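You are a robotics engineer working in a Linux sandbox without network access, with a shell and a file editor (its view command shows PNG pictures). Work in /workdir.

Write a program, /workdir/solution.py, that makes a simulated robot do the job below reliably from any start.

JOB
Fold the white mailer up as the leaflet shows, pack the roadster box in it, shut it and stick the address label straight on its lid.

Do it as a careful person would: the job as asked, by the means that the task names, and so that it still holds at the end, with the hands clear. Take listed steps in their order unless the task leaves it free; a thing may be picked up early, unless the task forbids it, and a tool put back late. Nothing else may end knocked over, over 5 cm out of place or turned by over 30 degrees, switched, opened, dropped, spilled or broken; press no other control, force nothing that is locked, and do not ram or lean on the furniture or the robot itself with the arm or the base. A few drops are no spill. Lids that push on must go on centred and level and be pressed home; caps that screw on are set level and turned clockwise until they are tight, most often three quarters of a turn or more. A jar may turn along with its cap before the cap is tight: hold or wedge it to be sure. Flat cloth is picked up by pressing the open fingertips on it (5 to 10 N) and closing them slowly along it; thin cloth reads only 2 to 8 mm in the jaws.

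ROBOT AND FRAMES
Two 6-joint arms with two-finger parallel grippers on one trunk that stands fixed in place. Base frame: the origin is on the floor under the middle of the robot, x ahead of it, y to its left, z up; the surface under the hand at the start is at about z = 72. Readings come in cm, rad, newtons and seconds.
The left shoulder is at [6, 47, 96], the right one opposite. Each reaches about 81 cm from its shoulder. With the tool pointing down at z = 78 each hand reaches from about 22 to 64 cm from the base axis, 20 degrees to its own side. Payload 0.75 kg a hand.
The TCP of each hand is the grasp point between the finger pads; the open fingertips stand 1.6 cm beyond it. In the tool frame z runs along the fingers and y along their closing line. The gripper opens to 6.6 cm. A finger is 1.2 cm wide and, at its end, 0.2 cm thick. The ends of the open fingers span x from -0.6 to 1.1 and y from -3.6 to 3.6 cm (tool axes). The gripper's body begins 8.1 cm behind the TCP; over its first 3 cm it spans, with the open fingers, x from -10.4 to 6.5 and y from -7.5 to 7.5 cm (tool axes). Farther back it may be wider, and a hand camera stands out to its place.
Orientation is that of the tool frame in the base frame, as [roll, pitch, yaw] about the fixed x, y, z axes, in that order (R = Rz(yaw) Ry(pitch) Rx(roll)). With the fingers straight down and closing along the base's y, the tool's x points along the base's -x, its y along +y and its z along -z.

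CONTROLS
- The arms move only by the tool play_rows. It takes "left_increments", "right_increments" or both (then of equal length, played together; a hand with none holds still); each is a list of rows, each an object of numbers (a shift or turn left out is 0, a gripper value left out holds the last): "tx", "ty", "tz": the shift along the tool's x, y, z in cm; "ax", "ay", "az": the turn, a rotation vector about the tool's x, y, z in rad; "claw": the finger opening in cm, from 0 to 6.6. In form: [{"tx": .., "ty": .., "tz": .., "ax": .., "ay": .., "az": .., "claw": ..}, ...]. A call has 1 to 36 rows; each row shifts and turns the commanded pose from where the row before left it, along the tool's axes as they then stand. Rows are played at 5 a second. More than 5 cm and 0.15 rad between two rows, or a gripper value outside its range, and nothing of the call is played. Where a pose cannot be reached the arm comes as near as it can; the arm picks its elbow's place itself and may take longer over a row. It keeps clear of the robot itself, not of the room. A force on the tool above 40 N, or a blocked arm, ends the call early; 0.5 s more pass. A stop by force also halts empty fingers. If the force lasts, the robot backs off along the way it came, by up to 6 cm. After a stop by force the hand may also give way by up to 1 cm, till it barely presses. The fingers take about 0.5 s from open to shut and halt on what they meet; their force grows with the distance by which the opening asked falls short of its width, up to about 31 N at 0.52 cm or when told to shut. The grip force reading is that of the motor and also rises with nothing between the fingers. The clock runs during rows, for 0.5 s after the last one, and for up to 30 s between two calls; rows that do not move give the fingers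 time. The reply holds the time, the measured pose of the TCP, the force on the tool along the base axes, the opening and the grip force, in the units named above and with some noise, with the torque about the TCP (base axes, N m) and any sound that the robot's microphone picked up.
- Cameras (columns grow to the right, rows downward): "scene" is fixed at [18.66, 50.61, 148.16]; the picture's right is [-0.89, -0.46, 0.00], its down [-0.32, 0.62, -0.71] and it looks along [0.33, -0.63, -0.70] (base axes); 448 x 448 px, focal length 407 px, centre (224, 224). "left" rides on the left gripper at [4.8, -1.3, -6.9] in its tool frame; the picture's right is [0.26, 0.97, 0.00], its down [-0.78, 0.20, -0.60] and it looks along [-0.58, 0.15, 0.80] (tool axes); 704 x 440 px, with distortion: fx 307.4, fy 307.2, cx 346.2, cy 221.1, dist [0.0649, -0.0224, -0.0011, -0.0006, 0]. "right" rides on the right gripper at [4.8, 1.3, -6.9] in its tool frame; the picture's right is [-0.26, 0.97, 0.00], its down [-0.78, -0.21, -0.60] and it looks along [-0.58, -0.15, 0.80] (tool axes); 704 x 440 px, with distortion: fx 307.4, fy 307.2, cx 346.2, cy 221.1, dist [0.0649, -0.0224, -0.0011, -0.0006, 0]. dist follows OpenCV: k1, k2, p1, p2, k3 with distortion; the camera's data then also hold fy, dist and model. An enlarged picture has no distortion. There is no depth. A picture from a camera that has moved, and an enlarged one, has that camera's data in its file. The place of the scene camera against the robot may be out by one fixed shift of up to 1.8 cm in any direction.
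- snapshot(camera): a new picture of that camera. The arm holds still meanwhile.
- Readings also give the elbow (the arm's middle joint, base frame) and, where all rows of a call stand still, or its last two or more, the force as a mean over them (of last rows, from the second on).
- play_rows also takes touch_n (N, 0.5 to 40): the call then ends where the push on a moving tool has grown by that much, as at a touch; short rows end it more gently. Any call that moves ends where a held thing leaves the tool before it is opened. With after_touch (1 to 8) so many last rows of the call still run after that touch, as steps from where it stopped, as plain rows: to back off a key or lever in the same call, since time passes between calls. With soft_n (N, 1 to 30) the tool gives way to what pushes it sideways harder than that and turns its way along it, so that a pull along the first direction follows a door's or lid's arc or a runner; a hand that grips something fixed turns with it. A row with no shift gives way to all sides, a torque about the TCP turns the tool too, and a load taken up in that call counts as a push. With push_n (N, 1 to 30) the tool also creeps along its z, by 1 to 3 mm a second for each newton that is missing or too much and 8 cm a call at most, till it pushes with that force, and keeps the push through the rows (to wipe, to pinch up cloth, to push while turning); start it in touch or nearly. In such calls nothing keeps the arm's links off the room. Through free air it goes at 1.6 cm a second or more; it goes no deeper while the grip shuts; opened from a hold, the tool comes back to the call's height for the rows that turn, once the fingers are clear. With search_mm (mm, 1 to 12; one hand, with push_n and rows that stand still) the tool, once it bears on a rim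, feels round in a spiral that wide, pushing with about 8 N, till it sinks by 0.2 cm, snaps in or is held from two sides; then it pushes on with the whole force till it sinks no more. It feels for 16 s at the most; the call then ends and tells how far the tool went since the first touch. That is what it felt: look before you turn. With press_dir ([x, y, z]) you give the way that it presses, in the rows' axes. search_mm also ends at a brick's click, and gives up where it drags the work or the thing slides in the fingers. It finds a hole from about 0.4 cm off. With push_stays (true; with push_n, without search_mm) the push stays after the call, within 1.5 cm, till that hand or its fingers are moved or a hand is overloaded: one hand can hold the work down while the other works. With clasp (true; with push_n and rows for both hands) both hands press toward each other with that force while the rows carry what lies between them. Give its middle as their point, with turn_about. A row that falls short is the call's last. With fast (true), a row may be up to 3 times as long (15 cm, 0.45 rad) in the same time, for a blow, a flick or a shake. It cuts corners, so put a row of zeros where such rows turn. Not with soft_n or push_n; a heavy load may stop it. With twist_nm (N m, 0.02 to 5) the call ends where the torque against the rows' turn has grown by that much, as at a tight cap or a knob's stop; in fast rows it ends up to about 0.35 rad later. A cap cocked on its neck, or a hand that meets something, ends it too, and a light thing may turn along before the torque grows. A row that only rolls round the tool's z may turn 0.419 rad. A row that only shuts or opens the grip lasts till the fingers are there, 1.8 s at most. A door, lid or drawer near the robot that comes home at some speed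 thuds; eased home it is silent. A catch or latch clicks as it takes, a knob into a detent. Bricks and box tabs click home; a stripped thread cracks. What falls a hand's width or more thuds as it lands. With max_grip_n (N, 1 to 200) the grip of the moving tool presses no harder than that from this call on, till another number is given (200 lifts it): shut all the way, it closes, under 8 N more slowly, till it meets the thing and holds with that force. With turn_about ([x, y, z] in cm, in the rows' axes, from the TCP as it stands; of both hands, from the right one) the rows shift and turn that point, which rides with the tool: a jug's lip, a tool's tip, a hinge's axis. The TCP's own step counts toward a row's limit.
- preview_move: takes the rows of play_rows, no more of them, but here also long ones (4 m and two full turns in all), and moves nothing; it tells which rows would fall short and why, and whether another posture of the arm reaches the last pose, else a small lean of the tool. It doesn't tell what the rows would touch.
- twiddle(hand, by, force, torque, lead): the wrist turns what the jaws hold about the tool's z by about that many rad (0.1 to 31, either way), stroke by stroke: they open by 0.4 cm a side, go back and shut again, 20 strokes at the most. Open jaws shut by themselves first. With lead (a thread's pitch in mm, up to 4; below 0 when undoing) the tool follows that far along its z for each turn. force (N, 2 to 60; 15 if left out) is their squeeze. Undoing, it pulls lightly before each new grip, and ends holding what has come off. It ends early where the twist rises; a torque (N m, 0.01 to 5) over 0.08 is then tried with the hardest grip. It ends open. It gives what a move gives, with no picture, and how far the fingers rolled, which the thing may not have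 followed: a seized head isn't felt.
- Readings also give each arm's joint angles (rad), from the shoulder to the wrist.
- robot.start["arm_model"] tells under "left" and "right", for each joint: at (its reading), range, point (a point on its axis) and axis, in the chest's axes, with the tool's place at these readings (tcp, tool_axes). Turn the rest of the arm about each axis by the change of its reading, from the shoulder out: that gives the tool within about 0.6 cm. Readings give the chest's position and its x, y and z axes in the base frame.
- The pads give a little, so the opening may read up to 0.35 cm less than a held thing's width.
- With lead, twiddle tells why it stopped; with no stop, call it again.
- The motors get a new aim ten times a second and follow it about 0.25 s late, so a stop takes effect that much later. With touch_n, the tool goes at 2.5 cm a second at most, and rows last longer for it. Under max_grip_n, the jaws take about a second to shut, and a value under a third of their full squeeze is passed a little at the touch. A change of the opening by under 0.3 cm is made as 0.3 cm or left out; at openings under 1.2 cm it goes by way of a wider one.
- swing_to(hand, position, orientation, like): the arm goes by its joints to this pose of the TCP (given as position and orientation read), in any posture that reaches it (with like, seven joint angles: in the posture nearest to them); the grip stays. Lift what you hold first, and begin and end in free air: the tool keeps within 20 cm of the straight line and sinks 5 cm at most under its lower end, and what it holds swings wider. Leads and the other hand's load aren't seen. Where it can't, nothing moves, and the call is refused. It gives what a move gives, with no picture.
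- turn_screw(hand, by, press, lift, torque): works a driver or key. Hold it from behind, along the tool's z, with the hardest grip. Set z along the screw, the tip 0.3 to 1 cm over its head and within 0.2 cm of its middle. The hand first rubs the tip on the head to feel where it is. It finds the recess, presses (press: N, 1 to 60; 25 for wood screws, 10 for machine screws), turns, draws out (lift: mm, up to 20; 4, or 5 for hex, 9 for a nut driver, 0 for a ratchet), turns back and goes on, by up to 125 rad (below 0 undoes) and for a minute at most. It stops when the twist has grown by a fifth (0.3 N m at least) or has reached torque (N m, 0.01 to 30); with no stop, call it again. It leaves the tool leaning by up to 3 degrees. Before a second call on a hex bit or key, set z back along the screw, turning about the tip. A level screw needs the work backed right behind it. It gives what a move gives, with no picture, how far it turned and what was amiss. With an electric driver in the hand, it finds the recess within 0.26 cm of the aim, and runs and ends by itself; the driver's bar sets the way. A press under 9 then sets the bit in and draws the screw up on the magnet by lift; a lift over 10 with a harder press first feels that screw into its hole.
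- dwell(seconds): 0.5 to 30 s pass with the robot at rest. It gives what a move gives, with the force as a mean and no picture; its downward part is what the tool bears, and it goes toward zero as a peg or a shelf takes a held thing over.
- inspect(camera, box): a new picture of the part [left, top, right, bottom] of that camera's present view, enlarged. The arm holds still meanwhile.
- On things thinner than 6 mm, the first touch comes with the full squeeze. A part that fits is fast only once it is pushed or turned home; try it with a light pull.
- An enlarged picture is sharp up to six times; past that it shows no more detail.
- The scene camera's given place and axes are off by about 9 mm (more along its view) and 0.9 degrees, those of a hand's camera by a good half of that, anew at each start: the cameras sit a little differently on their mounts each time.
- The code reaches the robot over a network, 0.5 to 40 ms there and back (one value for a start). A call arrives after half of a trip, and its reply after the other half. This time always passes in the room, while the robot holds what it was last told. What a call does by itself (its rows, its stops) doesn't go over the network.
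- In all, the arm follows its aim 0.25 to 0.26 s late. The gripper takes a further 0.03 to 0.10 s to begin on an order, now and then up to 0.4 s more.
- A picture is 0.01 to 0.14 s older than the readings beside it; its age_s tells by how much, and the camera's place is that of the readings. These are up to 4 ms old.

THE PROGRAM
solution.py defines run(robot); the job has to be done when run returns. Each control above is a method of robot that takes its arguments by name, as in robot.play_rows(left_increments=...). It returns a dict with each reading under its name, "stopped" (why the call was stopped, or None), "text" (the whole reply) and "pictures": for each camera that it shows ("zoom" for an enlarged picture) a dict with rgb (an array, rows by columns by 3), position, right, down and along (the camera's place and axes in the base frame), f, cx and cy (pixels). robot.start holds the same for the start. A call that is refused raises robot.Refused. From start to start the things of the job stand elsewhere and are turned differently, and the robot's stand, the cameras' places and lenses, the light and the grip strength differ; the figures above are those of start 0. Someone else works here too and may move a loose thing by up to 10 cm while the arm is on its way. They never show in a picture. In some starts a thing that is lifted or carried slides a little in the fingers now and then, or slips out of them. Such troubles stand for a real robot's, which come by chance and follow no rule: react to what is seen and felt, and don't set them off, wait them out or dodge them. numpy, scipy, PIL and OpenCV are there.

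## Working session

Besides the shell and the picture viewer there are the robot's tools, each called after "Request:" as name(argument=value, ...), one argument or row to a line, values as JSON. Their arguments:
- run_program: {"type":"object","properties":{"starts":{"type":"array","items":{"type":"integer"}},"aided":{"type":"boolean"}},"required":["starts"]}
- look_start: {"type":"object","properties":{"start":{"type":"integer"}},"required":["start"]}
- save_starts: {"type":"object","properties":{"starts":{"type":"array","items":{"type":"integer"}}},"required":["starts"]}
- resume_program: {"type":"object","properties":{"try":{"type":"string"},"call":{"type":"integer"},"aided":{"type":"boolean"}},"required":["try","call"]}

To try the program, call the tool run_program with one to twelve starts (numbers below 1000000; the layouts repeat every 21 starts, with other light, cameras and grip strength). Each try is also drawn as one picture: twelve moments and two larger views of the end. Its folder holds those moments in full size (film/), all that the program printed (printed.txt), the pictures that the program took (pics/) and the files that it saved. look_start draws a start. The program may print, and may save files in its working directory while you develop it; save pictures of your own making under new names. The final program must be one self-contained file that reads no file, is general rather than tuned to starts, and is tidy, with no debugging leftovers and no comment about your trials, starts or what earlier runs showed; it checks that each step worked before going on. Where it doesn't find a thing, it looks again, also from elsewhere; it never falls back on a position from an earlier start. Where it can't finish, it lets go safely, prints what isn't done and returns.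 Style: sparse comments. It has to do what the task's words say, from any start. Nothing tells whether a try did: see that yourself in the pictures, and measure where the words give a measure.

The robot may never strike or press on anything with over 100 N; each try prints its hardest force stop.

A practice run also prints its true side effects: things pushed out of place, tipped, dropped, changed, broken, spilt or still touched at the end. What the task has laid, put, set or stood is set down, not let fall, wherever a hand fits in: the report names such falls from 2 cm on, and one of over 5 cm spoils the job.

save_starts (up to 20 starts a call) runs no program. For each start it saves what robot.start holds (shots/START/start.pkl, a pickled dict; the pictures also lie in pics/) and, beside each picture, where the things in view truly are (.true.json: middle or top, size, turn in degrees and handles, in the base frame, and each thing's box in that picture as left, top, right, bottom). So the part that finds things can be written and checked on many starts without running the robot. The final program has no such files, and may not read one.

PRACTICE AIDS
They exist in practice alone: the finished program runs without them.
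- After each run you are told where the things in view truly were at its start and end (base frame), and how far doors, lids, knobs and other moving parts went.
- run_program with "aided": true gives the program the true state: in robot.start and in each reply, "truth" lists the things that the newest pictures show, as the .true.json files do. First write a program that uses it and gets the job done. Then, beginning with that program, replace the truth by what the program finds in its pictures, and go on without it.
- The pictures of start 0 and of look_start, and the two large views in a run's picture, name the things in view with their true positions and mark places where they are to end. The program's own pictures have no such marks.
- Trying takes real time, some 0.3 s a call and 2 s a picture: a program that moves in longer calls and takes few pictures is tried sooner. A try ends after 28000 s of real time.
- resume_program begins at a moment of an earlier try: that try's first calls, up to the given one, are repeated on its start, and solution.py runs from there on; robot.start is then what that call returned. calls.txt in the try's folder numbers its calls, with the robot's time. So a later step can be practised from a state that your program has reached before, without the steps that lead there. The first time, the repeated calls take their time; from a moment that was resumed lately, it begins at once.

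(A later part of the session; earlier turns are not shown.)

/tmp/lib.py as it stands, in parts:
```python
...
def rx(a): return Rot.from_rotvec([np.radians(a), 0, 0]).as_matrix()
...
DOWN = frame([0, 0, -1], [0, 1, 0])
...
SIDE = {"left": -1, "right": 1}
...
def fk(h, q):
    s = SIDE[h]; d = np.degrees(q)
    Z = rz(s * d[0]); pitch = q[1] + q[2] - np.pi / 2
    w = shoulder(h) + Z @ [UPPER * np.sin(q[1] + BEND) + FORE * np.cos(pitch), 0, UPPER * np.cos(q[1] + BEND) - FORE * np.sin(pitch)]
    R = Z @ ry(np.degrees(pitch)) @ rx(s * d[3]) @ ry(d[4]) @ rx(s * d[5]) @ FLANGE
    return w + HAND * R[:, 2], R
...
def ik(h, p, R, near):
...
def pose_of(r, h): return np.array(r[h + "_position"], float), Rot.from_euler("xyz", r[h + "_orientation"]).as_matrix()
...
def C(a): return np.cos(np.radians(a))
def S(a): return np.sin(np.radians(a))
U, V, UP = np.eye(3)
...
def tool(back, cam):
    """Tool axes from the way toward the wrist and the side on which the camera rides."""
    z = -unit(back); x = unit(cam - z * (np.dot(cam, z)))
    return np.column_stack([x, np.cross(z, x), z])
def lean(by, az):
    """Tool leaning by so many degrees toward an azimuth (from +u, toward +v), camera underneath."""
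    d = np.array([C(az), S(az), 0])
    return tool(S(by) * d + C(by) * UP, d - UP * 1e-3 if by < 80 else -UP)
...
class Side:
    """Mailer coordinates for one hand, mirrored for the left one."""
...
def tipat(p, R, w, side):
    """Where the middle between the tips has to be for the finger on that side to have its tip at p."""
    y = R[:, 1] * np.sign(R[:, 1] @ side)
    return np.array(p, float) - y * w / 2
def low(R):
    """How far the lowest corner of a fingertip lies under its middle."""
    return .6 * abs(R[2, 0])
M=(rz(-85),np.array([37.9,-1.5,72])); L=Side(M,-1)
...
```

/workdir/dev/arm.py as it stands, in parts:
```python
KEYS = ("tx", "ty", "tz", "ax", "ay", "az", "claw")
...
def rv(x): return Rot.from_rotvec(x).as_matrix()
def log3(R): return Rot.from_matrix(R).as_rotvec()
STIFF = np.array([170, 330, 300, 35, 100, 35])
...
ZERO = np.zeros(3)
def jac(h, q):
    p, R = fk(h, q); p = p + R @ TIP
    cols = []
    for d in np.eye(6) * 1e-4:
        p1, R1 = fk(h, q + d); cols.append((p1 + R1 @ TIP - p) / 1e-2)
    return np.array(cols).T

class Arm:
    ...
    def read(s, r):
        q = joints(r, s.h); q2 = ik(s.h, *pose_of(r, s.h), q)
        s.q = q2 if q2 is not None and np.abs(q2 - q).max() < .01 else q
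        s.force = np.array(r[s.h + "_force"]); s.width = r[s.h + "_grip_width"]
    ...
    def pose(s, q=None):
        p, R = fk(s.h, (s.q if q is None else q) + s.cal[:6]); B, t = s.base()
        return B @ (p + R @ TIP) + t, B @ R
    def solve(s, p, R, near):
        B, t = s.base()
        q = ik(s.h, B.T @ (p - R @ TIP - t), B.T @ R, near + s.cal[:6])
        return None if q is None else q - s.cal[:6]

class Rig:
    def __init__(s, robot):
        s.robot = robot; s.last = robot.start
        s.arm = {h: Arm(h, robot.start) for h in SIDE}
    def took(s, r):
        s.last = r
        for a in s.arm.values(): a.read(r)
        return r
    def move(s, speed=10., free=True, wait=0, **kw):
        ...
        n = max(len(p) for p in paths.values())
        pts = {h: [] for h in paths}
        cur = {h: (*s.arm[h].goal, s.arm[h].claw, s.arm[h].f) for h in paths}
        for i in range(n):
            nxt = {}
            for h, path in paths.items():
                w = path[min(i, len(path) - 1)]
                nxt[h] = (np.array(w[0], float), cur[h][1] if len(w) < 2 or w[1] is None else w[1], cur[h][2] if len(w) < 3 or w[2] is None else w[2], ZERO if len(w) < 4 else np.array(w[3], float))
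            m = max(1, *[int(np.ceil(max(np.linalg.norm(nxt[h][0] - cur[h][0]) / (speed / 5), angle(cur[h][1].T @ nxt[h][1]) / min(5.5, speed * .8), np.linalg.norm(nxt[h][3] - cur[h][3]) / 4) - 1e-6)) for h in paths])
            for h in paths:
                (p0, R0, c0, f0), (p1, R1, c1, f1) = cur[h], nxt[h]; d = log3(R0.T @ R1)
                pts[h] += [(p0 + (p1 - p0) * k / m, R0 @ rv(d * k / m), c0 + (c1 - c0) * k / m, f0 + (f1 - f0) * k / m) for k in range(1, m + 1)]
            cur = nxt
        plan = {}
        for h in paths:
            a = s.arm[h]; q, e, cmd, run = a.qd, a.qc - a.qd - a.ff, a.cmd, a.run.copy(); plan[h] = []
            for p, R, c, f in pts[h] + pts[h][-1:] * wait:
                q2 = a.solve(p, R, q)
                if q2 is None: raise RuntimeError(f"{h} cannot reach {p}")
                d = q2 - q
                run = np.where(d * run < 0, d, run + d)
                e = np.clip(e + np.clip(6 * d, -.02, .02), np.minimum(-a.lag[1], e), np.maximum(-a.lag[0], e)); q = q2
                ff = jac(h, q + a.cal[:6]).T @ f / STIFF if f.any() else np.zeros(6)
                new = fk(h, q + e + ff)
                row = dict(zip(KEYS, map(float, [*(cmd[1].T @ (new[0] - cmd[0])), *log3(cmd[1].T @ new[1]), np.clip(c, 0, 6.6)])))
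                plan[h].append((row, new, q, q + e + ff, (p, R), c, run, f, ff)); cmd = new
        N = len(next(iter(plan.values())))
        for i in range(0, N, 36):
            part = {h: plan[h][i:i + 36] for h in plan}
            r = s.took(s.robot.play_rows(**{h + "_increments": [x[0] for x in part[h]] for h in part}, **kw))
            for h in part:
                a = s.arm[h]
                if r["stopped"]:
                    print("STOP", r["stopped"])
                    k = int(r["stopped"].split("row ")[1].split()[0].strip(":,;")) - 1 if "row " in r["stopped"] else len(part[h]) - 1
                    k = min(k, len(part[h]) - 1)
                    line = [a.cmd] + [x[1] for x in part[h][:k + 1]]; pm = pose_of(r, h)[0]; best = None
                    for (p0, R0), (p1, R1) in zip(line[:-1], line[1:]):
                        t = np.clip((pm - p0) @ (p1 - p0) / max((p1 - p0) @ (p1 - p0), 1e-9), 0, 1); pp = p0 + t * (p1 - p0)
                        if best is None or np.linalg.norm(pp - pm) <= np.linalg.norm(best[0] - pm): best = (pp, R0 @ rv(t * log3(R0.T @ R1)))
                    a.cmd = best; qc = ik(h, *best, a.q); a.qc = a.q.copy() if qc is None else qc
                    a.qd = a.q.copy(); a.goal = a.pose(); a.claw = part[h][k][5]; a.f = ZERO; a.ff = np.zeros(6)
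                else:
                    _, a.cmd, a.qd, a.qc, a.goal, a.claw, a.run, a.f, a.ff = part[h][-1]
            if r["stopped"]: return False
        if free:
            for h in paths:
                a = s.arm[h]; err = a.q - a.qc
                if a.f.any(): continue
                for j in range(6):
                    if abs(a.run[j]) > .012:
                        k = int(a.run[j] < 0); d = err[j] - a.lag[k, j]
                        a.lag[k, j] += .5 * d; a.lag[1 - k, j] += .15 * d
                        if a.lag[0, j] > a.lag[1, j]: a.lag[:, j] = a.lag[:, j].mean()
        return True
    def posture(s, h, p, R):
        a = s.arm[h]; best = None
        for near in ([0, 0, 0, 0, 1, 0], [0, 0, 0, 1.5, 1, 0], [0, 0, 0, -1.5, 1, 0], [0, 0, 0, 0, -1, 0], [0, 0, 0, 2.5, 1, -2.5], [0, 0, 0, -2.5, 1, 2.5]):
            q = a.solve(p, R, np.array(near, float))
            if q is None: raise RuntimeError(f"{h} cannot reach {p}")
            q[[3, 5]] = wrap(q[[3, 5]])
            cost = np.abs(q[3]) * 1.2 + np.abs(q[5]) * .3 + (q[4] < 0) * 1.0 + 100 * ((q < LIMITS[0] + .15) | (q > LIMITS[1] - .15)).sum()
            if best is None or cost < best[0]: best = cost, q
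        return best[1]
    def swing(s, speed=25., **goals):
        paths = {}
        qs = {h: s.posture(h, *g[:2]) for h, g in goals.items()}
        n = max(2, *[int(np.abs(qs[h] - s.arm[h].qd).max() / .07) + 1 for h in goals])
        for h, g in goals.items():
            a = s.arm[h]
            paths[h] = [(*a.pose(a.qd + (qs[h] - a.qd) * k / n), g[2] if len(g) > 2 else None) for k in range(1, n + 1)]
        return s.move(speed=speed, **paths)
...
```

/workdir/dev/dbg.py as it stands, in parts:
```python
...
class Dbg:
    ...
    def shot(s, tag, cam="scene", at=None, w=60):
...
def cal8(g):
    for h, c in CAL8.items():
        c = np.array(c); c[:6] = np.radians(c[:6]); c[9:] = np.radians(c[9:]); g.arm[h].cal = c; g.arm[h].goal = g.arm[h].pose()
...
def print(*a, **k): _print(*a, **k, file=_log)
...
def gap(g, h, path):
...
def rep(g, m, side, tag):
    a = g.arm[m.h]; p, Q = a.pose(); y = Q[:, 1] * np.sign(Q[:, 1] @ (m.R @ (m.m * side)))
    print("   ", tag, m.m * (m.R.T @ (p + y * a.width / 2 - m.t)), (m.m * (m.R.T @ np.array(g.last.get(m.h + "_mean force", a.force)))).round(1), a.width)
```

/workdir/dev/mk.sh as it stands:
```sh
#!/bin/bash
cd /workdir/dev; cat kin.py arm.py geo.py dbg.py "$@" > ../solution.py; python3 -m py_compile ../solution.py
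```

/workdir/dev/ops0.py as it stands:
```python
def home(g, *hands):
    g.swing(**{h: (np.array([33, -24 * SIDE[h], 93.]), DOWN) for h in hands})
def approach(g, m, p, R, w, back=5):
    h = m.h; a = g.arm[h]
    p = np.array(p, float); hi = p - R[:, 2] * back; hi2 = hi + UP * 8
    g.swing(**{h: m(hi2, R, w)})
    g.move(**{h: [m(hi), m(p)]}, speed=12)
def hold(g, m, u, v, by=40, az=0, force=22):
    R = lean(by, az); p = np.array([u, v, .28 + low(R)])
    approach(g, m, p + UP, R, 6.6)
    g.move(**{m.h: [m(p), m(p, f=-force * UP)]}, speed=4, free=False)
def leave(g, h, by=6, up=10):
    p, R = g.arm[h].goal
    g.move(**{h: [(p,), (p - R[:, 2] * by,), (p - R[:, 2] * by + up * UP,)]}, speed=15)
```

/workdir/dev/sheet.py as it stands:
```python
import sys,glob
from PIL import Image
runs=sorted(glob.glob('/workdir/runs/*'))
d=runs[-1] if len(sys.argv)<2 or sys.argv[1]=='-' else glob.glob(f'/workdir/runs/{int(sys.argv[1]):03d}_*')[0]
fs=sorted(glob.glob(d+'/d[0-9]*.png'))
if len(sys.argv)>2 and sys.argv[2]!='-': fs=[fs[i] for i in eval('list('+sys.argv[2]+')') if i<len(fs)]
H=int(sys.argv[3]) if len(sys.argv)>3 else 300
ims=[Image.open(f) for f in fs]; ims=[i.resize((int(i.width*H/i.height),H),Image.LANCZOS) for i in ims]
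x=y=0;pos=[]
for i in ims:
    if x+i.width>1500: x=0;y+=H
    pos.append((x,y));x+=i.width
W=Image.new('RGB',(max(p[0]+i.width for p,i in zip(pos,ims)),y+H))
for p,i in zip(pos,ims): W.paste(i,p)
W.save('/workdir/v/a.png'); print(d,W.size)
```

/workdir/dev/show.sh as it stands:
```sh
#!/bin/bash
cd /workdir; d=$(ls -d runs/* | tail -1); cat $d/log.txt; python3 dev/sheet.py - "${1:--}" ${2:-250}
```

```bash
cd /workdir; python3 - <<'EOF'
s=open('dev/arm.py').read()
s=s.replace("    def posture(s, h, p, R):","""    def sync(s, h):
        a = s.arm[h]; p, R = pose_of(s.last, h)
        s.took(s.robot.swing_to(hand=h, position=p.tolist(), orientation=Rot.from_matrix(R).as_euler("xyz").tolist(), like=list(s.last[h + "_joint angles"])))
        a.cmd = p, R; a.qc = ik(h, p, R, a.q); a.qd = a.q.copy(); a.goal = a.pose(); a.f = ZERO; a.ff = np.zeros(6)
    def posture(s, h, p, R):""")
open('dev/arm.py','w').write(s)
EOF
cat > dev/e6.py <<'EOF'
def wallpt(sv, u, r, a, off=0):
    return np.array([u, sv * (5.26 + r * C(a) + off * S(a)), .14 + r * S(a) - off * C(a)])
def run(robot):
    g = Rig(robot); cal8(g); d = Dbg(g)
    for h in SIDE: g.sync(h); print(h, g.arm[h].cmd[0], pose_of(g.last, h)[0])
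    d.shot("start")
    g.swing(right=(np.array([27, -12, 80.]), tool([.3, -.5, .8], [1, 0, 0]))); d.shot("stand", cam="right")
    home(g, "right")
    m, o = Side(d.M(), 1), Side(d.M(), -1)
    hold(g, o, 0, 3.8, 45, 0, 16)
    R = rx(15) @ lean(42, 0)
    def at(a, f=0): return m(wallpt(-1, 0, 4.0, a, .4), R, 0, f * np.array([0, S(a), C(a)]))
    approach(g, m, wallpt(-1, 0, 4.0, 37, 1.5) + [0, -1, 1], R, 0)
    print(gap(g, "right", [at(a) for a in (40, 90, 140)]))
    for a in (45, 60, 75, 90, 105, 120, 130, 140, 150):
        ok = g.move(right=[at(a)], speed=3, free=False, wait=3); rep(g, m, UP, f"up {a} {wallpt(-1, 0, 4.0, a, .4)}"); rep(g, o, V, "   holder"); d.shot(f"up {a}", cam="left")
        if not ok: break
    for a in (130, 110, 90, 70):
        ok = g.move(right=[at(a)], speed=3, free=False, wait=3); rep(g, m, UP, f"back {a}"); d.shot(f"back {a}", cam="left")
    leave(g, "right"); home(g, m.h); leave(g, o.h); home(g, o.h); d.shot("free")
EOF
dev/mk.sh ops0.py e6.py
```

```text
(no output)
```

Request:
resume_program(
  try="026_start8",
  call=40,
  aided=true,
)

```text
start 8: the program ran to its end; ended at 159 s after 47 calls; force stops 3, the hardest at 45 N; side effects: none; picture: runs/027_start8/film.png
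truly, at the start (base frame, cm): white mailer middle [37.9, -1.5, 72.1], turned -85.0 degrees; roadster box middle [53.6, 31.9, 73.7], turned 41.0 degrees; white mailer inside top [38.3, -1.5, 72.3], turned -85.0 degrees; address label middle [52.9, -34.6, 79.5], turned -79.0 degrees; white mailer left outer wall middle [36.9, 9.7, 72.1], turned to -0.0 degrees (shut 90.0, open 0.0); white mailer left wall top middle [36.6, 12.4, 72.1], turned to 0.0 degrees (shut 90.0, open 0.0); white mailer left front ear middle [29.4, 8.5, 72.1], turned to -0.0 degrees (shut 90.0, open 0.0); white mailer left inner wall middle [36.4, 15.1, 72.1], turned to 0.0 degrees (shut 90.0, open 0.0); white mailer left back ear middle [44.4, 9.9, 72.1], turned to 0.0 degrees (shut 90.0, open 0.0); white mailer right front ear middle [31.3, -12.9, 72.1], turned to -0.0 degrees (shut 90.0, open 0.0); white mailer front wall middle [30.3, -2.2, 72.1], turned to 0.0 degrees (shut 90.0, open 0.0); white mailer right outer wall middle [38.9, -12.7, 72.1], turned to -0.0 degrees (shut 90.0, open 0.0); white mailer right wall top middle [39.1, -15.4, 72.1], turned to 0.0 degrees (shut 90.0, open 0.0); white mailer right inner wall middle [39.4, -18.1, 72.1], turned to 0.0 degrees (shut 90.0, open 0.0); white mailer back wall middle [45.5, -0.8, 72.1], turned to -0.0 degrees (shut 90.0, open 0.0); white mailer left lid wing middle [52.2, 9.2, 72.1], turned to 0.0 degrees (shut 90.0, open 0.0)
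truly, at the end (base frame, cm): white mailer middle [38.9, -0.4, 72.2], turned -82.0 degrees; white mailer inside top [39.3, -0.3, 72.3], turned -82.0 degrees; address label middle [52.9, -34.6, 79.5], turned -79.0 degrees; white mailer right front ear middle [34.7, -11.8, 74.4], turned to 9.4 degrees (shut 90.0, open 0.0); white mailer left inner wall middle [36.5, 16.1, 72.2], turned to -0.0 degrees (shut 90.0, open 0.0); white mailer right inner wall middle [41.2, -16.9, 72.2], turned to 0.6 degrees (shut 90.0, open 0.0); white mailer left wall top middle [36.9, 13.5, 72.2], turned to -0.0 degrees (shut 90.0, open 0.0); white mailer right wall top middle [40.8, -14.2, 72.2], turned to 0.8 degrees (shut 90.0, open 0.0); white mailer left outer wall middle [37.3, 10.8, 72.2], turned to 0.0 degrees (shut 90.0, open 0.0); white mailer right outer wall middle [40.4, -11.5, 72.2], turned to 0.0 degrees (shut 90.0, open 0.0); white mailer right back ear middle [47.8, -10.0, 72.2], turned to 0.1 degrees (shut 90.0, open 0.0); white mailer front wall middle [32.8, -1.2, 74.4], turned to 69.5 degrees (shut 90.0, open 0.0); label feeder middle [57.1, -33.7, 75.7], turned -79.0 degrees; white mailer left lid wing middle [52.7, 11.1, 72.2], turned to 0.8 degrees (shut 90.0, open 0.0); white mailer back wall middle [46.4, 0.7, 72.1], turned to 0.0 degrees (shut 90.0, open 0.0); white mailer right lid wing middle [55.3, -7.6, 72.2], turned to 0.1 degrees (shut 90.0, open 0.0)
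truly, parts that move: white mailer left outer wall turns from 90 (shut) to 0 (open) degrees: -0 at the start, -0 to 1 on the way, 0 at the end; white mailer left wall top turns from 90 (shut) to 0 (open) degrees: 0 at the start, 0 to 0 on the way, -0 at the end; white mailer left front ear turns from 90 (shut) to 0 (open) degrees: -0 at the start, -0.1 to -0 on the way, -0.1 at the end; white mailer left inner wall turns from 90 (shut) to 0 (open) degrees: 0 at the start, 0 to 0 on the way, -0 at the end; white mailer left back ear turns from 90 (shut) to 0 (open) degrees: 0 at the start, 0 to 0.7 on the way, 0.7 at the end; white mailer right front ear turns from 90 (shut) to 0 (open) degrees: -0 at the start, -0 to 41 on the way, 9.4 at the end; white mailer front wall turns from 90 (shut) to 0 (open) degrees: 0 at the start, 0 to 122.7 on the way, 69.5 at the end; white mailer right outer wall turns from 90 (shut) to 0 (open) degrees: -0 at the start, -3.3 to 0.3 on the way, 0 at the end
```

```bash
cd /workdir; dev/show.sh - 220
```

```text
left [33.17 24.47 96.55] [33.1  24.53 96.41]
right [ 32.86 -25.61  95.88] [ 32.86 -25.63  95.86]
[0] start: FW=37 LBE=1 LOW=1 RFE=16 RIW=1 RWT=-1 M=[38.8, -0.9, 72.1] -81.0 t0
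[1] stand: FW=37 LBE=1 LOW=1 RFE=16 RIW=1 RWT=-1 M=[38.8, -0.9, 72.1] -81.0 t0
gap 1.6 body z 2.9 q4..6 [ 1.7  0.4 -2.9] [ 2.1  0.4 -2.5]
    up 45 [ 0.   -8.37  2.69] [ 0.05 -9.3   2.18] [ 10.2 -15.8  12.3] 0.0
       holder [0.02 7.46 0.74] [ 3.4  0.5 21.7] 6.58
[2] up 45: FW=38 RFE=16 RWT=-1 M=[39.3, -1.3, 72.1] -82.0 t0
    up 60 [ 0.   -7.61  3.4 ] [-0.04 -8.19  3.21] [  8.4 -10.8   6. ] 0.0
       holder [0.05 7.55 0.74] [ 4.2 -0.2 21.9] 6.58
[3] up 60: FW=55 RFE=16 RWT=-1 M=[39.4, -1.3, 72.1] -82.0 t0
    up 75 [ 0.   -6.68  3.9 ] [-0.02 -6.98  3.88] [ 4.5 -6.1  1.6] 0.0
       holder [0.05 7.54 0.74] [ 4.7 -0.8 23.1] 6.58
[4] up 75: FW=72 RFE=16 RWT=-1 M=[39.4, -1.3, 72.1] -82.0 t0
    up 90 [ 0.   -5.66  4.14] [-0.04 -5.88  4.17] [ 6.3 -8.2  7.2] 0.0
       holder [0.05 7.54 0.74] [ 4.6 -0.2 21.8] 6.58
[5] up 90: FW=85 RFE=16 RWT=-1 M=[39.4, -1.3, 72.1] -82.0 t0
    up 105 [ 0.   -4.61  4.11] [-0.   -4.74  4.19] [ 4.9 -7.3  7.2] 0.0
       holder [0.05 7.54 0.74] [ 4.2 -0.4 22.2] 6.58
[6] up 105: FW=99 RFE=16 M=[39.4, -1.3, 72.1] -82.0 t0
    up 120 [ 0.   -3.61  3.8 ] [-0.23 -4.05  3.88] [  5.4 -10.    8.4] 0.0
       holder [0.02 7.54 0.83] [ 8.  -1.4 27. ] 6.58
[7] up 120: FW=108 LOW=1 RFE=15 ROW=-3 RWT=3 M=[39.5, -1.3, 72.2] -82.0 t1
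    up 130 [ 0.   -3.    3.46] [-0.56 -3.91  3.49] [  5.8 -13.3   9.7] 0.0
       holder [0.02 7.55 0.84] [ 7.4 -1.  26.7] 6.58
[8] up 130: FW=112 LLW=1 LOW=1 RFE=13 ROW=-3 RWT=3 M=[39.5, -1.3, 72.3] -82.0 t1
    up 140 [ 0.   -2.45  3.02] [-0.72 -3.46  3.05] [  4.1 -12.1   8.8] 0.0
       holder [0.07 7.6  0.74] [ 4.   1.  21.9] 6.58
[9] up 140: FW=123 LLW=1 LOW=1 RFE=2 RWT=1 M=[39.5, -1.3, 72.1] -82.0 t0
    up 150 [ 0.   -2.    2.49] [-1.05 -3.43  2.94] [ 10.6 -20.5  17.3] 0.0
       holder [0.11 7.65 0.77] [ 2.9  2.8 20.2] 6.58
[10] up 150: FW=123 LLW=1 LOW=1 RFE=2 RWT=1 M=[39.5, -1.2, 72.1] -82.0 t0
    back 130 [-0.5  -3.77  2.98] [-4.6  1.  -0.6] 0.0
[11] back 130: FW=117 LLW=1 LOW=1 RFE=3 RWT=1 M=[39.6, -1.2, 72.1] -82.0 t0
    back 110 [-0.07 -4.64  3.3 ] [-3.6  3.2 -3.9] 0.0
[12] back 110: FW=103 LLW=1 LOW=1 RFE=9 RWT=1 M=[39.6, -1.2, 72.1] -82.0 t0
    back 90 [ 0.1  -5.93  3.5 ] [-3.3  3.4 -4.1] 0.0
[13] back 90: FW=87 LLW=1 LOW=1 RFE=9 RWT=1 M=[39.6, -1.2, 72.1] -82.0 t0
    back 70 [ 0.22 -7.13  3.19] [-2.9  3.7 -4.2] 0.0
[14] back 70: FW=72 LLW=1 LOW=1 RFE=9 RWT=1 M=[39.6, -1.2, 72.1] -82.0 t0
[15] free: FW=70 LLW=1 RFE=9 RIW=1 RWT=1 M=[38.9, -0.4, 72.2] -82.0 t0
/workdir/runs/027_start8 (1408, 880)
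```

View /workdir/v/a.png

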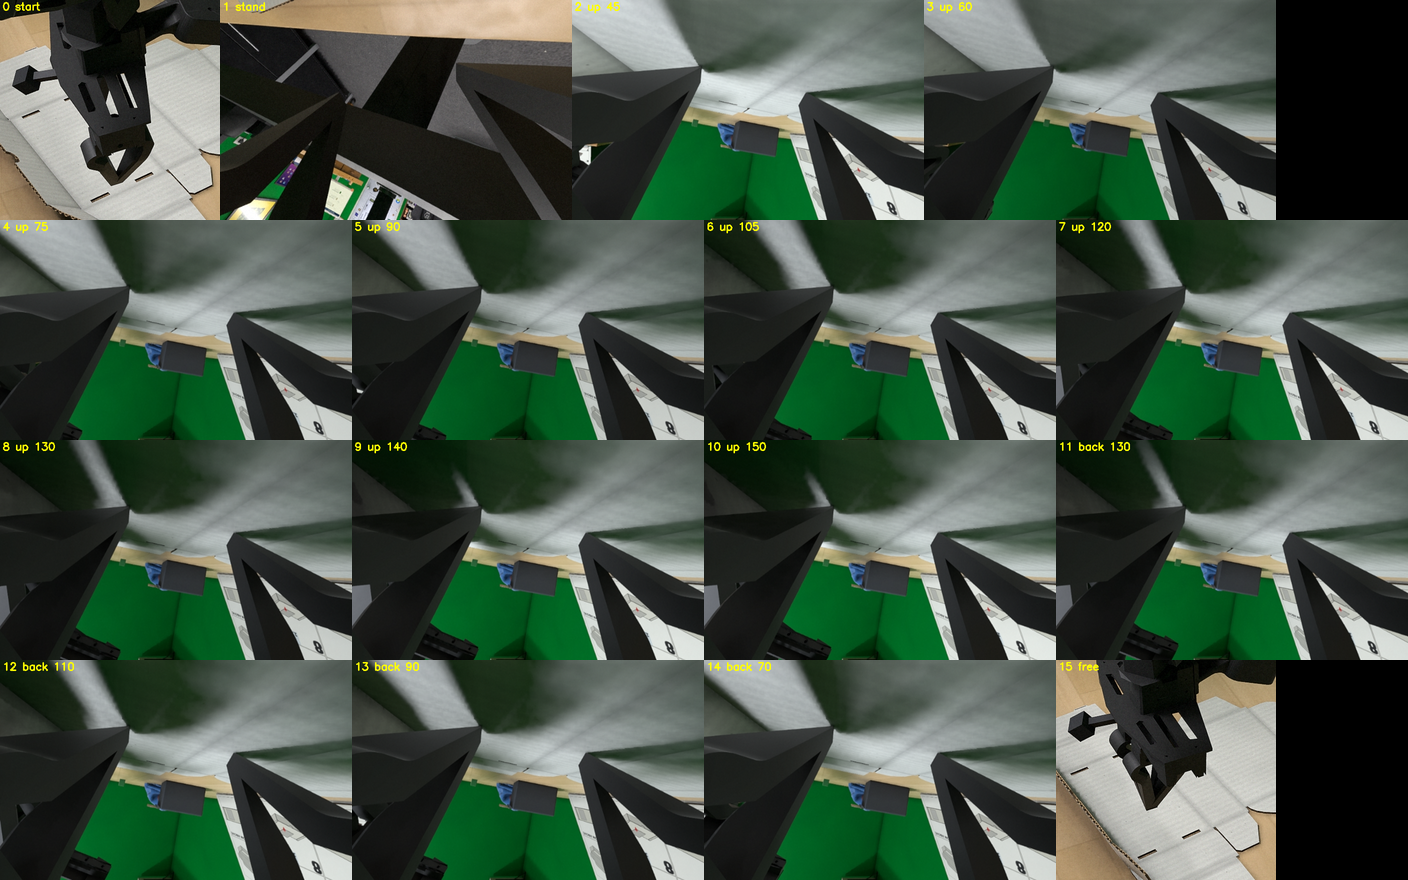

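```bash
cd /workdir; python3 - <<'EOF'
s=open('dev/arm.py').read()
a=s.index("            for h in part:\n                a = s.arm[h]\n                if r[\"stopped\"]"); b=s.index("        if free:")
s=s[:a]+'''            if r["stopped"]: raise Stopped(r["stopped"])
            for h in part:
                a = s.arm[h]; _, a.cmd, a.qd, a.qc, a.goal, a.claw, a.run, a.f, a.ff = part[h][-1]
                if free and not a.f.any(): DATA.append((h, a.qc.copy(), a.q.copy(), a.run.copy(), a.qd.copy(), a.force.copy(), speed, i + 36 >= N))
'''+s[b:]
s=s.replace("class Rig:","DATA = []\nclass Stopped(Exception): pass\nclass Rig:")
s=s.replace("np.linalg.norm(nxt[h][3] - cur[h][3]) / 4)","np.linalg.norm(nxt[h][3] - cur[h][3]) / max(4, speed))")
s=s.replace("a.lag[k, j] += .5 * d; a.lag[1 - k, j] += .15 * d","a.lag[k, j] += .8 * d; a.lag[1 - k, j] += .4 * d")
open('dev/arm.py','w').write(s)
EOF
cat >> dev/dbg.py <<'EOF'
def run(robot):
    g = Rig(robot); cal8(g); d = Dbg(g)
    if robot.start["t"] > 0:
        for h in SIDE: g.sync(h)
    try: go(g, d)
    except Stopped as e:
        print("STOPPED", e)
        for h in SIDE: d.at(h)
        d.shot("stop"); d.shot("stop", cam="left"); d.shot("stop", cam="right")
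    finally: pickle.dump(DATA, open("data.pkl", "wb"))
EOF
cat > dev/ops0.py <<'EOF'
def home(g, *hands):
    g.swing(**{h: (np.array([33, -26 * SIDE[h], 93.]), DOWN) for h in hands})
def approach(g, m, p, R, w, back=4, up=8):
    h = m.h
    p = np.array(p, float); hi = p - R[:, 2] * back; hi2 = hi + UP * up
    g.swing(**{h: m(hi2, R, w)})
    g.move(**{h: [m(hi), m(p)]}, speed=12)
def hold(g, m, u, v, by=35, az=0, w=6.6, force=16):
    R = lean(by, az); p = np.array([u, v, .28 + low(R)])
    approach(g, m, p + UP, R, w, 0, 10)
    g.move(**{m.h: [m(p), m(p, f=-force * UP)]}, speed=4, free=False)
def unhold(g, h):
    a = g.arm[h]; p, R = a.pose()
    g.move(**{h: [(p + 3 * UP, R), (p + 11 * UP, R)]}, speed=20)
def leave(g, h, by=6, up=10):
    p, R = g.arm[h].goal
    g.move(**{h: [(p - R[:, 2] * by,), (p - R[:, 2] * by + up * UP,)]}, speed=15)
def pry(g, d, m, E, rad, top, cam=-V, tilt=15, G=6):
    h = m.h; E = np.array([*E, 0.]); n = U
    R = tool(C(tilt) * UP + S(tilt) * n, cam)
    def at(a, out=0, w=5.): return tipat(E + n * (rad * (C(a) - 1) + out) + UP * (rad * S(a) + .12), R, w, n)
    approach(g, m, at(0, .6, 6.6) + UP * .7, R, 6.6, 0)
    g.move(**{h: [m(at(0, .6, 6.6), f=-2 * UP)]}, speed=3, free=False, wait=1); rep(g, m, n, f"land")
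    g.arm[h].claw = 0; F = -.7 * G * n
    g.move(**{h: [m(at(0), f=F - UP)]}, speed=3, free=False, wait=3, max_grip_n=G); rep(g, m, n, f"push")
    g.move(**{h: [m(at(a), f=F + UP) for a in np.linspace(0, top, 5)[1:]]}, speed=3, free=False); rep(g, m, n, f"lift")
    g.arm[h].claw = 6.6; g.move(**{h: [m(at(top, 1.5, 6.6))]}, max_grip_n=200)
def wallpt(sv, u, r, a, off=0):
    return np.array([u, sv * (5.26 + r * C(a) + off * S(a)), .14 + r * S(a) - off * C(a)])
def raise_wall(g, d, m, o, sv):
    h = m.h
    pry(g, d, m, (13.17, 7 * sv), 4.67, 38)
    R = tool([C(33), 0, S(33)], -V)
    def at(p, f=ZERO): return m(tipat(p, R, 6.6, -UP), R, 6.6, f)
    def arc(a, u=7.2):
        f = min(1, a / 20) * (2 + a / 35) * np.array([0, -sv * S(a), C(a)])
        return at(wallpt(sv, u, 3.5, a, .14) + [0, sv * .6 * np.clip((165 - a) / 60, 0, 1), .17 * (a > 90)], f)
    g.move(**{h: [at([15.5, sv * 8.4, 2.5]), at([14.3, sv * 8.5, .7])]}, speed=10)
    g.move(**{h: [at([13.3, sv * 8.6, .45]), at([11, sv * 9.3, .42])]}, speed=4); rep(g, m, -UP, "low")
    g.move(**{h: [at([9, sv * 9.3, .42]), arc(9, 8.5), arc(15, 7.9), arc(24), arc(35)]}, speed=3, free=False); rep(g, m, -UP, "35"); d.shot("35", cam=o.h)
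    for A in ((50, 65, 80, 95), (105, 115), (125, 135), (145,)):
        print(gap(g, h, [arc(a) for a in A]))
        g.move(**{h: [arc(a) for a in A]}, speed=3, free=False, wait=2); rep(g, m, -UP, f"{A[-1]}"); rep(g, o, V, "   holder"); d.shot(f"{A[-1]}", cam="scene", w=90)
    g.took(g.robot.dwell(seconds=10))
    g.move(**{h: [arc(a)[:3] for a in (130, 110, 90, 70, 55)]}, speed=5, free=False)
    leave(g, h, 7, 5)
EOF
cat > dev/e6.py <<'EOF'
def go(g, d):
    home(g, "left", "right"); d.shot("start")
    o = Side(d.M(), -1)
    hold(g, o, -3, -1.9, 48, -55); d.shot("held")
    raise_wall(g, d, Side(d.M(), 1), o, 1); home(g, "right"); d.shot("back up")
    unhold(g, "left"); d.shot("free")
    o = Side(d.M(), -1)
    hold(g, o, -3, 1.3, 35, -15, 2.4); d.shot("held")
    raise_wall(g, d, Side(d.M(), 1), o, -1); home(g, "right"); d.shot("front up")
    unhold(g, "left"); home(g, "left"); d.shot("free")
EOF
sed -i 's/Bash//' dev/show.sh; dev/mk.sh ops0.py e6.py
```

```text
(no output)
```

Request:
run_program(
  starts=[8],
  aided=true,
)

```text
start 8: the program crashed; ended at 56 s after 30 calls; force stops 0; side effects: parcel is still touched; picture: runs/028_start8/film.png
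truly, at the start (base frame, cm): white mailer middle [37.9, -1.5, 72.1], turned -85.0 degrees; roadster box middle [53.6, 31.9, 73.7], turned 41.0 degrees; white mailer inside top [38.3, -1.5, 72.3], turned -85.0 degrees; address label middle [52.9, -34.6, 79.5], turned -79.0 degrees; white mailer left outer wall middle [36.9, 9.7, 72.1], turned to -0.0 degrees (shut 90.0, open 0.0); white mailer left wall top middle [36.6, 12.4, 72.1], turned to 0.0 degrees (shut 90.0, open 0.0); white mailer left front ear middle [29.4, 8.5, 72.1], turned to -0.0 degrees (shut 90.0, open 0.0); white mailer left inner wall middle [36.4, 15.1, 72.1], turned to 0.0 degrees (shut 90.0, open 0.0); white mailer left back ear middle [44.4, 9.9, 72.1], turned to 0.0 degrees (shut 90.0, open 0.0); white mailer right front ear middle [31.3, -12.9, 72.1], turned to -0.0 degrees (shut 90.0, open 0.0); white mailer front wall middle [30.3, -2.2, 72.1], turned to 0.0 degrees (shut 90.0, open 0.0); white mailer right outer wall middle [38.9, -12.7, 72.1], turned to -0.0 degrees (shut 90.0, open 0.0); white mailer right wall top middle [39.1, -15.4, 72.1], turned to 0.0 degrees (shut 90.0, open 0.0); white mailer right inner wall middle [39.4, -18.1, 72.1], turned to 0.0 degrees (shut 90.0, open 0.0); white mailer back wall middle [45.5, -0.8, 72.1], turned to -0.0 degrees (shut 90.0, open 0.0); white mailer left lid wing middle [52.2, 9.2, 72.1], turned to 0.0 degrees (shut 90.0, open 0.0)
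truly, at the end (base frame, cm): white mailer middle [37.4, -0.7, 72.1], turned -80.0 degrees; white mailer inside top [37.8, -0.6, 72.3], turned -80.0 degrees; address label middle [52.9, -34.6, 79.5], turned -79.0 degrees; white mailer front wall middle [29.9, -2.0, 72.2], turned to 0.2 degrees (shut 90.0, open 0.0); white mailer right outer wall middle [39.4, -11.8, 72.2], turned to 0.1 degrees (shut 90.0, open 0.0); white mailer right front ear middle [31.9, -12.6, 72.2], turned to 0.3 degrees (shut 90.0, open 0.0); white mailer back wall middle [45.0, 0.7, 72.1], turned to 0.0 degrees (shut 90.0, open 0.0); white mailer right wall top middle [39.9, -14.5, 72.2], turned to -0.0 degrees (shut 90.0, open 0.0); white mailer right back ear middle [46.7, -10.0, 72.2], turned to 1.5 degrees (shut 90.0, open 0.0); white mailer right inner wall middle [40.3, -17.1, 72.2], turned to -0.0 degrees (shut 90.0, open 0.0); white mailer left front ear middle [28.2, 8.6, 72.2], turned to 0.0 degrees (shut 90.0, open 0.0); white mailer left outer wall middle [35.5, 10.4, 72.2], turned to 0.2 degrees (shut 90.0, open 0.0); white mailer lid middle [52.4, 2.0, 72.2], turned to -0.0 degrees (shut 90.0, open 0.0); white mailer right lid wing middle [54.1, -7.3, 72.2], turned to 0.0 degrees (shut 90.0, open 0.0); white mailer left inner wall middle [34.5, 15.7, 72.2], turned to -0.0 degrees (shut 90.0, open 0.0); white mailer left lid wing middle [50.8, 11.2, 72.2], turned to 0.0 degrees (shut 90.0, open 0.0)
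truly, parts that move: white mailer left outer wall turns from 90 (shut) to 0 (open) degrees: -0 at the start, -0 to 0.2 on the way, 0.2 at the end; white mailer left wall top turns from 90 (shut) to 0 (open) degrees: 0 at the start, 0 to 0 on the way, -0 at the end; white mailer left front ear turns from 90 (shut) to 0 (open) degrees: -0 at the start, -0 to -0 on the way, 0 at the end; white mailer left inner wall turns from 90 (shut) to 0 (open) degrees: 0 at the start, 0 to 0 on the way, -0 at the end; white mailer left back ear turns from 90 (shut) to 0 (open) degrees: 0 at the start, 0 to 0.1 on the way, 0.1 at the end; white mailer right front ear turns from 90 (shut) to 0 (open) degrees: -0 at the start, -0 to 0.3 on the way, 0.3 at the end; white mailer front wall turns from 90 (shut) to 0 (open) degrees: 0 at the start, 0 to 0.2 on the way, 0.2 at the end; white mailer right outer wall turns from 90 (shut) to 0 (open) degrees: -0 at the start, -0 to 0.2 on the way, 0.1 at the end
Traceback (most recent call last):
  File "solution.py", line 258, in run
    try: go(g, d)
         ~~^^^^^^
  File "solution.py", line 315, in go
    unhold(g, "left"); d.shot("free")
    ~~~~~~^^^^^^^^^^^
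  File "solution.py", line 277, in unhold
    g.move(**{h: [(p + 3 * UP, R), (p + 11 * UP, R)]}, speed=20)
    ~~~~~~^^^^^^^^^^^^^^^^^^^^^^^^^^^^^^^^^^^^^^^^^^^^^^^^^^^^^^
  File "solution.py", line 126, in move
    r = s.took(s.robot.play_rows(**{h + "_increments": [x[0] for x in part[h]] for h in part}, **kw))
               ~~~~~~~~~~~~~~~~~^^^^^^^^^^^^^^^^^^^^^^^^^^^^^^^^^^^^^^^^^^^^^^^^^^^^^^^^^^^^^^^^^^^^
Refused: row 1 steps farther than a row can; nothing moved
```

```bash
cd /workdir; dev/show.sh - 280
```

```text
[0] start:  M=[37.9, -1.5, 72.1] -85.0 t0
[1] held:  M=[37.9, -1.5, 72.1] -85.0 t0
    land [13.82  7.1   0.24] [ 5.2 -6.3  8.3] 6.61
    push [13.16  7.21  0.24] [ 6.1  0.2 10.4] 4.87
    lift [9.77 6.5  3.1 ] [-2.2  2.  -2.3] 1.5
    low [10.93  9.41  0.67] [ 3.4 -5.   4.8] 6.54
    35 [6.87 8.63 1.9 ] [-2.4  6.1 -4. ] 6.58
[2] 35: RBE=1 M=[37.4, -0.7, 72.1] -80.0 t0
gap 6.8 body z 3.7 q4..6 [ 1.4  0.9 -0.7] [ 1.4  0.9 -0.6]
    95 [7.01 4.83 3.22] [-2.6  5.6 -3.8] 6.58
       holder [-0.55 -0.16  0.67] [ 0.2 -0.2 16.2] 6.61
[3] 95: RBE=1 M=[37.4, -0.7, 72.1] -80.0 t0
gap 6.1 body z 4.5 q4..6 [ 1.4  0.9 -0.7] [ 1.5  0.9 -0.7]
    115 [7.12 3.41 2.71] [-2.1  5.4 -4.3] 6.58
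       holder [-0.56 -0.16  0.67] [ 0.4  0.1 16. ] 6.61
[4] 115: RBE=1 M=[37.4, -0.7, 72.1] -80.0 t0
gap 5.1 body z 3.9 q4..6 [ 1.5  0.8 -0.8] [ 1.5  0.8 -0.7]
    135 [7.23 2.22 1.95] [-2.2  4.8 -4.4] 6.58
       holder [-0.56 -0.16  0.67] [ 0.4 -0.3 15.8] 6.61
[5] 135: RBE=1 M=[37.4, -0.7, 72.1] -80.0 t0
gap 4.7 body z 3.4 q4..6 [ 1.5  0.8 -0.8] [ 1.5  0.8 -0.8]
    145 [7.31 1.83 1.59] [-0.7  2.5 -1.5] 6.58
       holder [-0.56 -0.16  0.67] [ 0.2 -0.1 16. ] 6.61
[6] 145: RBE=1 M=[37.4, -0.7, 72.1] -80.0 t0
[7] back up: RBE=2 M=[37.4, -0.7, 72.1] -80.0 t0
/workdir/runs/028_start8 (1288, 560)
```

View /workdir/v/a.png

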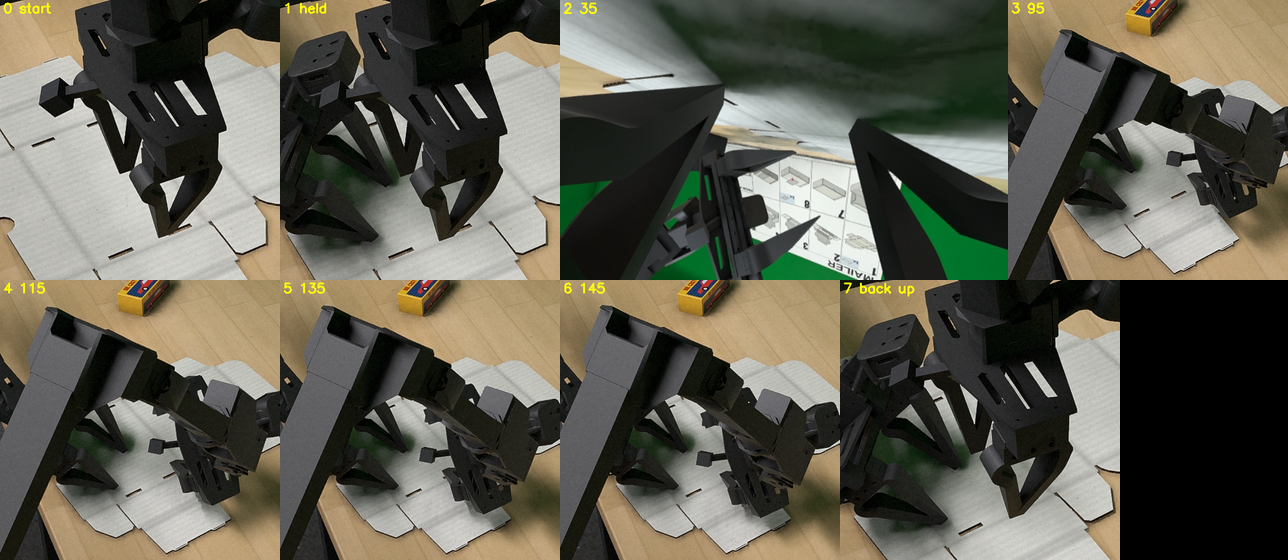

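```bash
cd /workdir; python3 - <<'EOF'
s=open('dev/arm.py').read()
a=s.index("        plan = {}"); b=s.index("        if free:")
s=s[:a]+'''        plan = {}
        for h in paths:
            a = s.arm[h]; q, e, run = a.qd, a.qc - a.qd - a.ff, a.run.copy(); plan[h] = [(a.cmd, a.claw)]
            for p, R, c, f in pts[h] + pts[h][-1:] * wait:
                q2 = a.solve(p, R, q)
                if q2 is None: raise RuntimeError(f"{h} cannot reach {p}")
                d = q2 - q
                run = np.where(d * run < 0, d, run + d)
                e = np.clip(e + np.clip(6 * d, -.02, .02), np.minimum(-a.lag[1], e), np.maximum(-a.lag[0], e)); q = q2
                ff = jac(h, q + a.cal[:6]).T @ f / STIFF if f.any() else np.zeros(6)
                plan[h].append((fk(h, q + e + ff), c))
            pts[h] = plan[h][-1][0], q, q + e + ff, (p, R), c, run, f, ff
        rows = {h: [] for h in paths}
        for i in range(1, len(plan[h])):
            step = {h: (plan[h][i - 1][0][1].T @ (plan[h][i][0][0] - plan[h][i - 1][0][0]), log3(plan[h][i - 1][0][1].T @ plan[h][i][0][1])) for h in paths}
            n = 1 + int(max(max(np.linalg.norm(t) / 4.8, np.linalg.norm(w) / .14) for t, w in step.values()))
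            for h, (t, w) in step.items():
                rows[h] += [dict(zip(KEYS, map(float, [*(rv(-w * k / n) @ t / n), *(w / n), np.clip(plan[h][i][1], 0, 6.6)]))) for k in range(n)]
        for i in range(0, len(rows[h]), 36):
            r = s.took(s.robot.play_rows(**{h + "_increments": rows[h][i:i + 36] for h in rows}, **kw))
            if r["stopped"]: raise Stopped(r["stopped"])
        for h in paths:
            a = s.arm[h]; a.cmd, a.qd, a.qc, a.goal, a.claw, a.run, a.f, a.ff = pts[h]
            if free and not a.f.any(): DATA.append((h, a.qc.copy(), a.q.copy(), a.run.copy(), a.qd.copy(), a.force.copy(), speed))
'''+s[b:]
open('dev/arm.py','w').write(s)
s=open('dev/ops0.py').read()
s=s.replace("G=6","G=3.5").replace("(13.17, 7 * sv)","(13.17, 6.8 * sv)")
s=s.replace("    R = tool([C(33)","    d.shot('pried', at=m(np.array([13, 7 * sv, 0]))[0], w=50)\n    R = tool([C(33)")
open('dev/ops0.py','w').write(s)
EOF
dev/mk.sh ops0.py e6.py
```

```text
(no output)
```

Request:
run_program(
  starts=[8],
  aided=true,
)

```text
start 8: the program ran to its end; ended at 87 s after 53 calls; force stops 1, the hardest at 40 N; side effects: parcel is still touched; parcel right inner is still touched; picture: runs/029_start8/film.png
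truly, at the start (base frame, cm): white mailer middle [37.9, -1.5, 72.1], turned -85.0 degrees; roadster box middle [53.6, 31.9, 73.7], turned 41.0 degrees; white mailer inside top [38.3, -1.5, 72.3], turned -85.0 degrees; address label middle [52.9, -34.6, 79.5], turned -79.0 degrees; white mailer left outer wall middle [36.9, 9.7, 72.1], turned to -0.0 degrees (shut 90.0, open 0.0); white mailer left wall top middle [36.6, 12.4, 72.1], turned to 0.0 degrees (shut 90.0, open 0.0); white mailer left front ear middle [29.4, 8.5, 72.1], turned to -0.0 degrees (shut 90.0, open 0.0); white mailer left inner wall middle [36.4, 15.1, 72.1], turned to 0.0 degrees (shut 90.0, open 0.0); white mailer left back ear middle [44.4, 9.9, 72.1], turned to 0.0 degrees (shut 90.0, open 0.0); white mailer right front ear middle [31.3, -12.9, 72.1], turned to -0.0 degrees (shut 90.0, open 0.0); white mailer front wall middle [30.3, -2.2, 72.1], turned to 0.0 degrees (shut 90.0, open 0.0); white mailer right outer wall middle [38.9, -12.7, 72.1], turned to -0.0 degrees (shut 90.0, open 0.0); white mailer right wall top middle [39.1, -15.4, 72.1], turned to 0.0 degrees (shut 90.0, open 0.0); white mailer right inner wall middle [39.4, -18.1, 72.1], turned to 0.0 degrees (shut 90.0, open 0.0); white mailer back wall middle [45.5, -0.8, 72.1], turned to -0.0 degrees (shut 90.0, open 0.0); white mailer left lid wing middle [52.2, 9.2, 72.1], turned to 0.0 degrees (shut 90.0, open 0.0)
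truly, at the end (base frame, cm): white mailer middle [34.0, 0.9, 72.1], turned -94.0 degrees; roadster box middle [53.6, 31.9, 73.7], turned 41.0 degrees; white mailer inside top [34.4, 0.9, 72.3], turned -94.0 degrees; address label middle [52.9, -34.6, 79.5], turned -79.0 degrees; white mailer right wall top middle [33.1, -13.0, 72.1], turned to -0.7 degrees (shut 90.0, open 0.0); white mailer right inner wall middle [32.9, -15.7, 72.1], turned to 0.7 degrees (shut 90.0, open 0.0); white mailer right outer wall middle [33.3, -10.3, 72.2], turned to 0.0 degrees (shut 90.0, open 0.0); white mailer right front ear middle [25.8, -9.3, 72.2], turned to 0.3 degrees (shut 90.0, open 0.0); white mailer back wall middle [41.6, 0.4, 72.6], turned to 11.5 degrees (shut 90.0, open 0.0); white mailer front wall middle [26.4, 1.4, 72.2], turned to 0.8 degrees (shut 90.0, open 0.0); white mailer right back ear middle [40.5, -9.8, 73.9], turned to 37.3 degrees (shut 90.0, open 0.0); white mailer left outer wall middle [34.8, 12.1, 72.2], turned to 0.6 degrees (shut 90.0, open 0.0); white mailer lid middle [48.9, -0.1, 74.1], turned to -0.3 degrees (shut 90.0, open 0.0); white mailer left back ear middle [42.2, 11.1, 72.6], turned to 0.0 degrees (shut 90.0, open 0.0); white mailer right lid wing middle [48.4, -9.5, 74.1], turned to 0.0 degrees (shut 90.0, open 0.0); white mailer left front ear middle [27.2, 12.1, 72.2], turned to 0.0 degrees (shut 90.0, open 0.0)
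truly, parts that move: white mailer left outer wall turns from 90 (shut) to 0 (open) degrees: -0 at the start, -0 to 0.8 on the way, 0.6 at the end; white mailer left wall top turns from 90 (shut) to 0 (open) degrees: 0 at the start, 0 to 0 on the way, -0 at the end; white mailer left front ear turns from 90 (shut) to 0 (open) degrees: -0 at the start, -0 to -0 on the way, 0 at the end; white mailer left inner wall turns from 90 (shut) to 0 (open) degrees: 0 at the start, 0 to 0 on the way, 0 at the end; white mailer left back ear turns from 90 (shut) to 0 (open) degrees: 0 at the start, 0 to 0 on the way, 0 at the end; white mailer right front ear turns from 90 (shut) to 0 (open) degrees: -0 at the start, -0 to 0.3 on the way, 0.3 at the end; white mailer front wall turns from 90 (shut) to 0 (open) degrees: 0 at the start, 0 to 0.9 on the way, 0.8 at the end; white mailer right outer wall turns from 90 (shut) to 0 (open) degrees: -0 at the start, -0 to 0.2 on the way, 0 at the end
```

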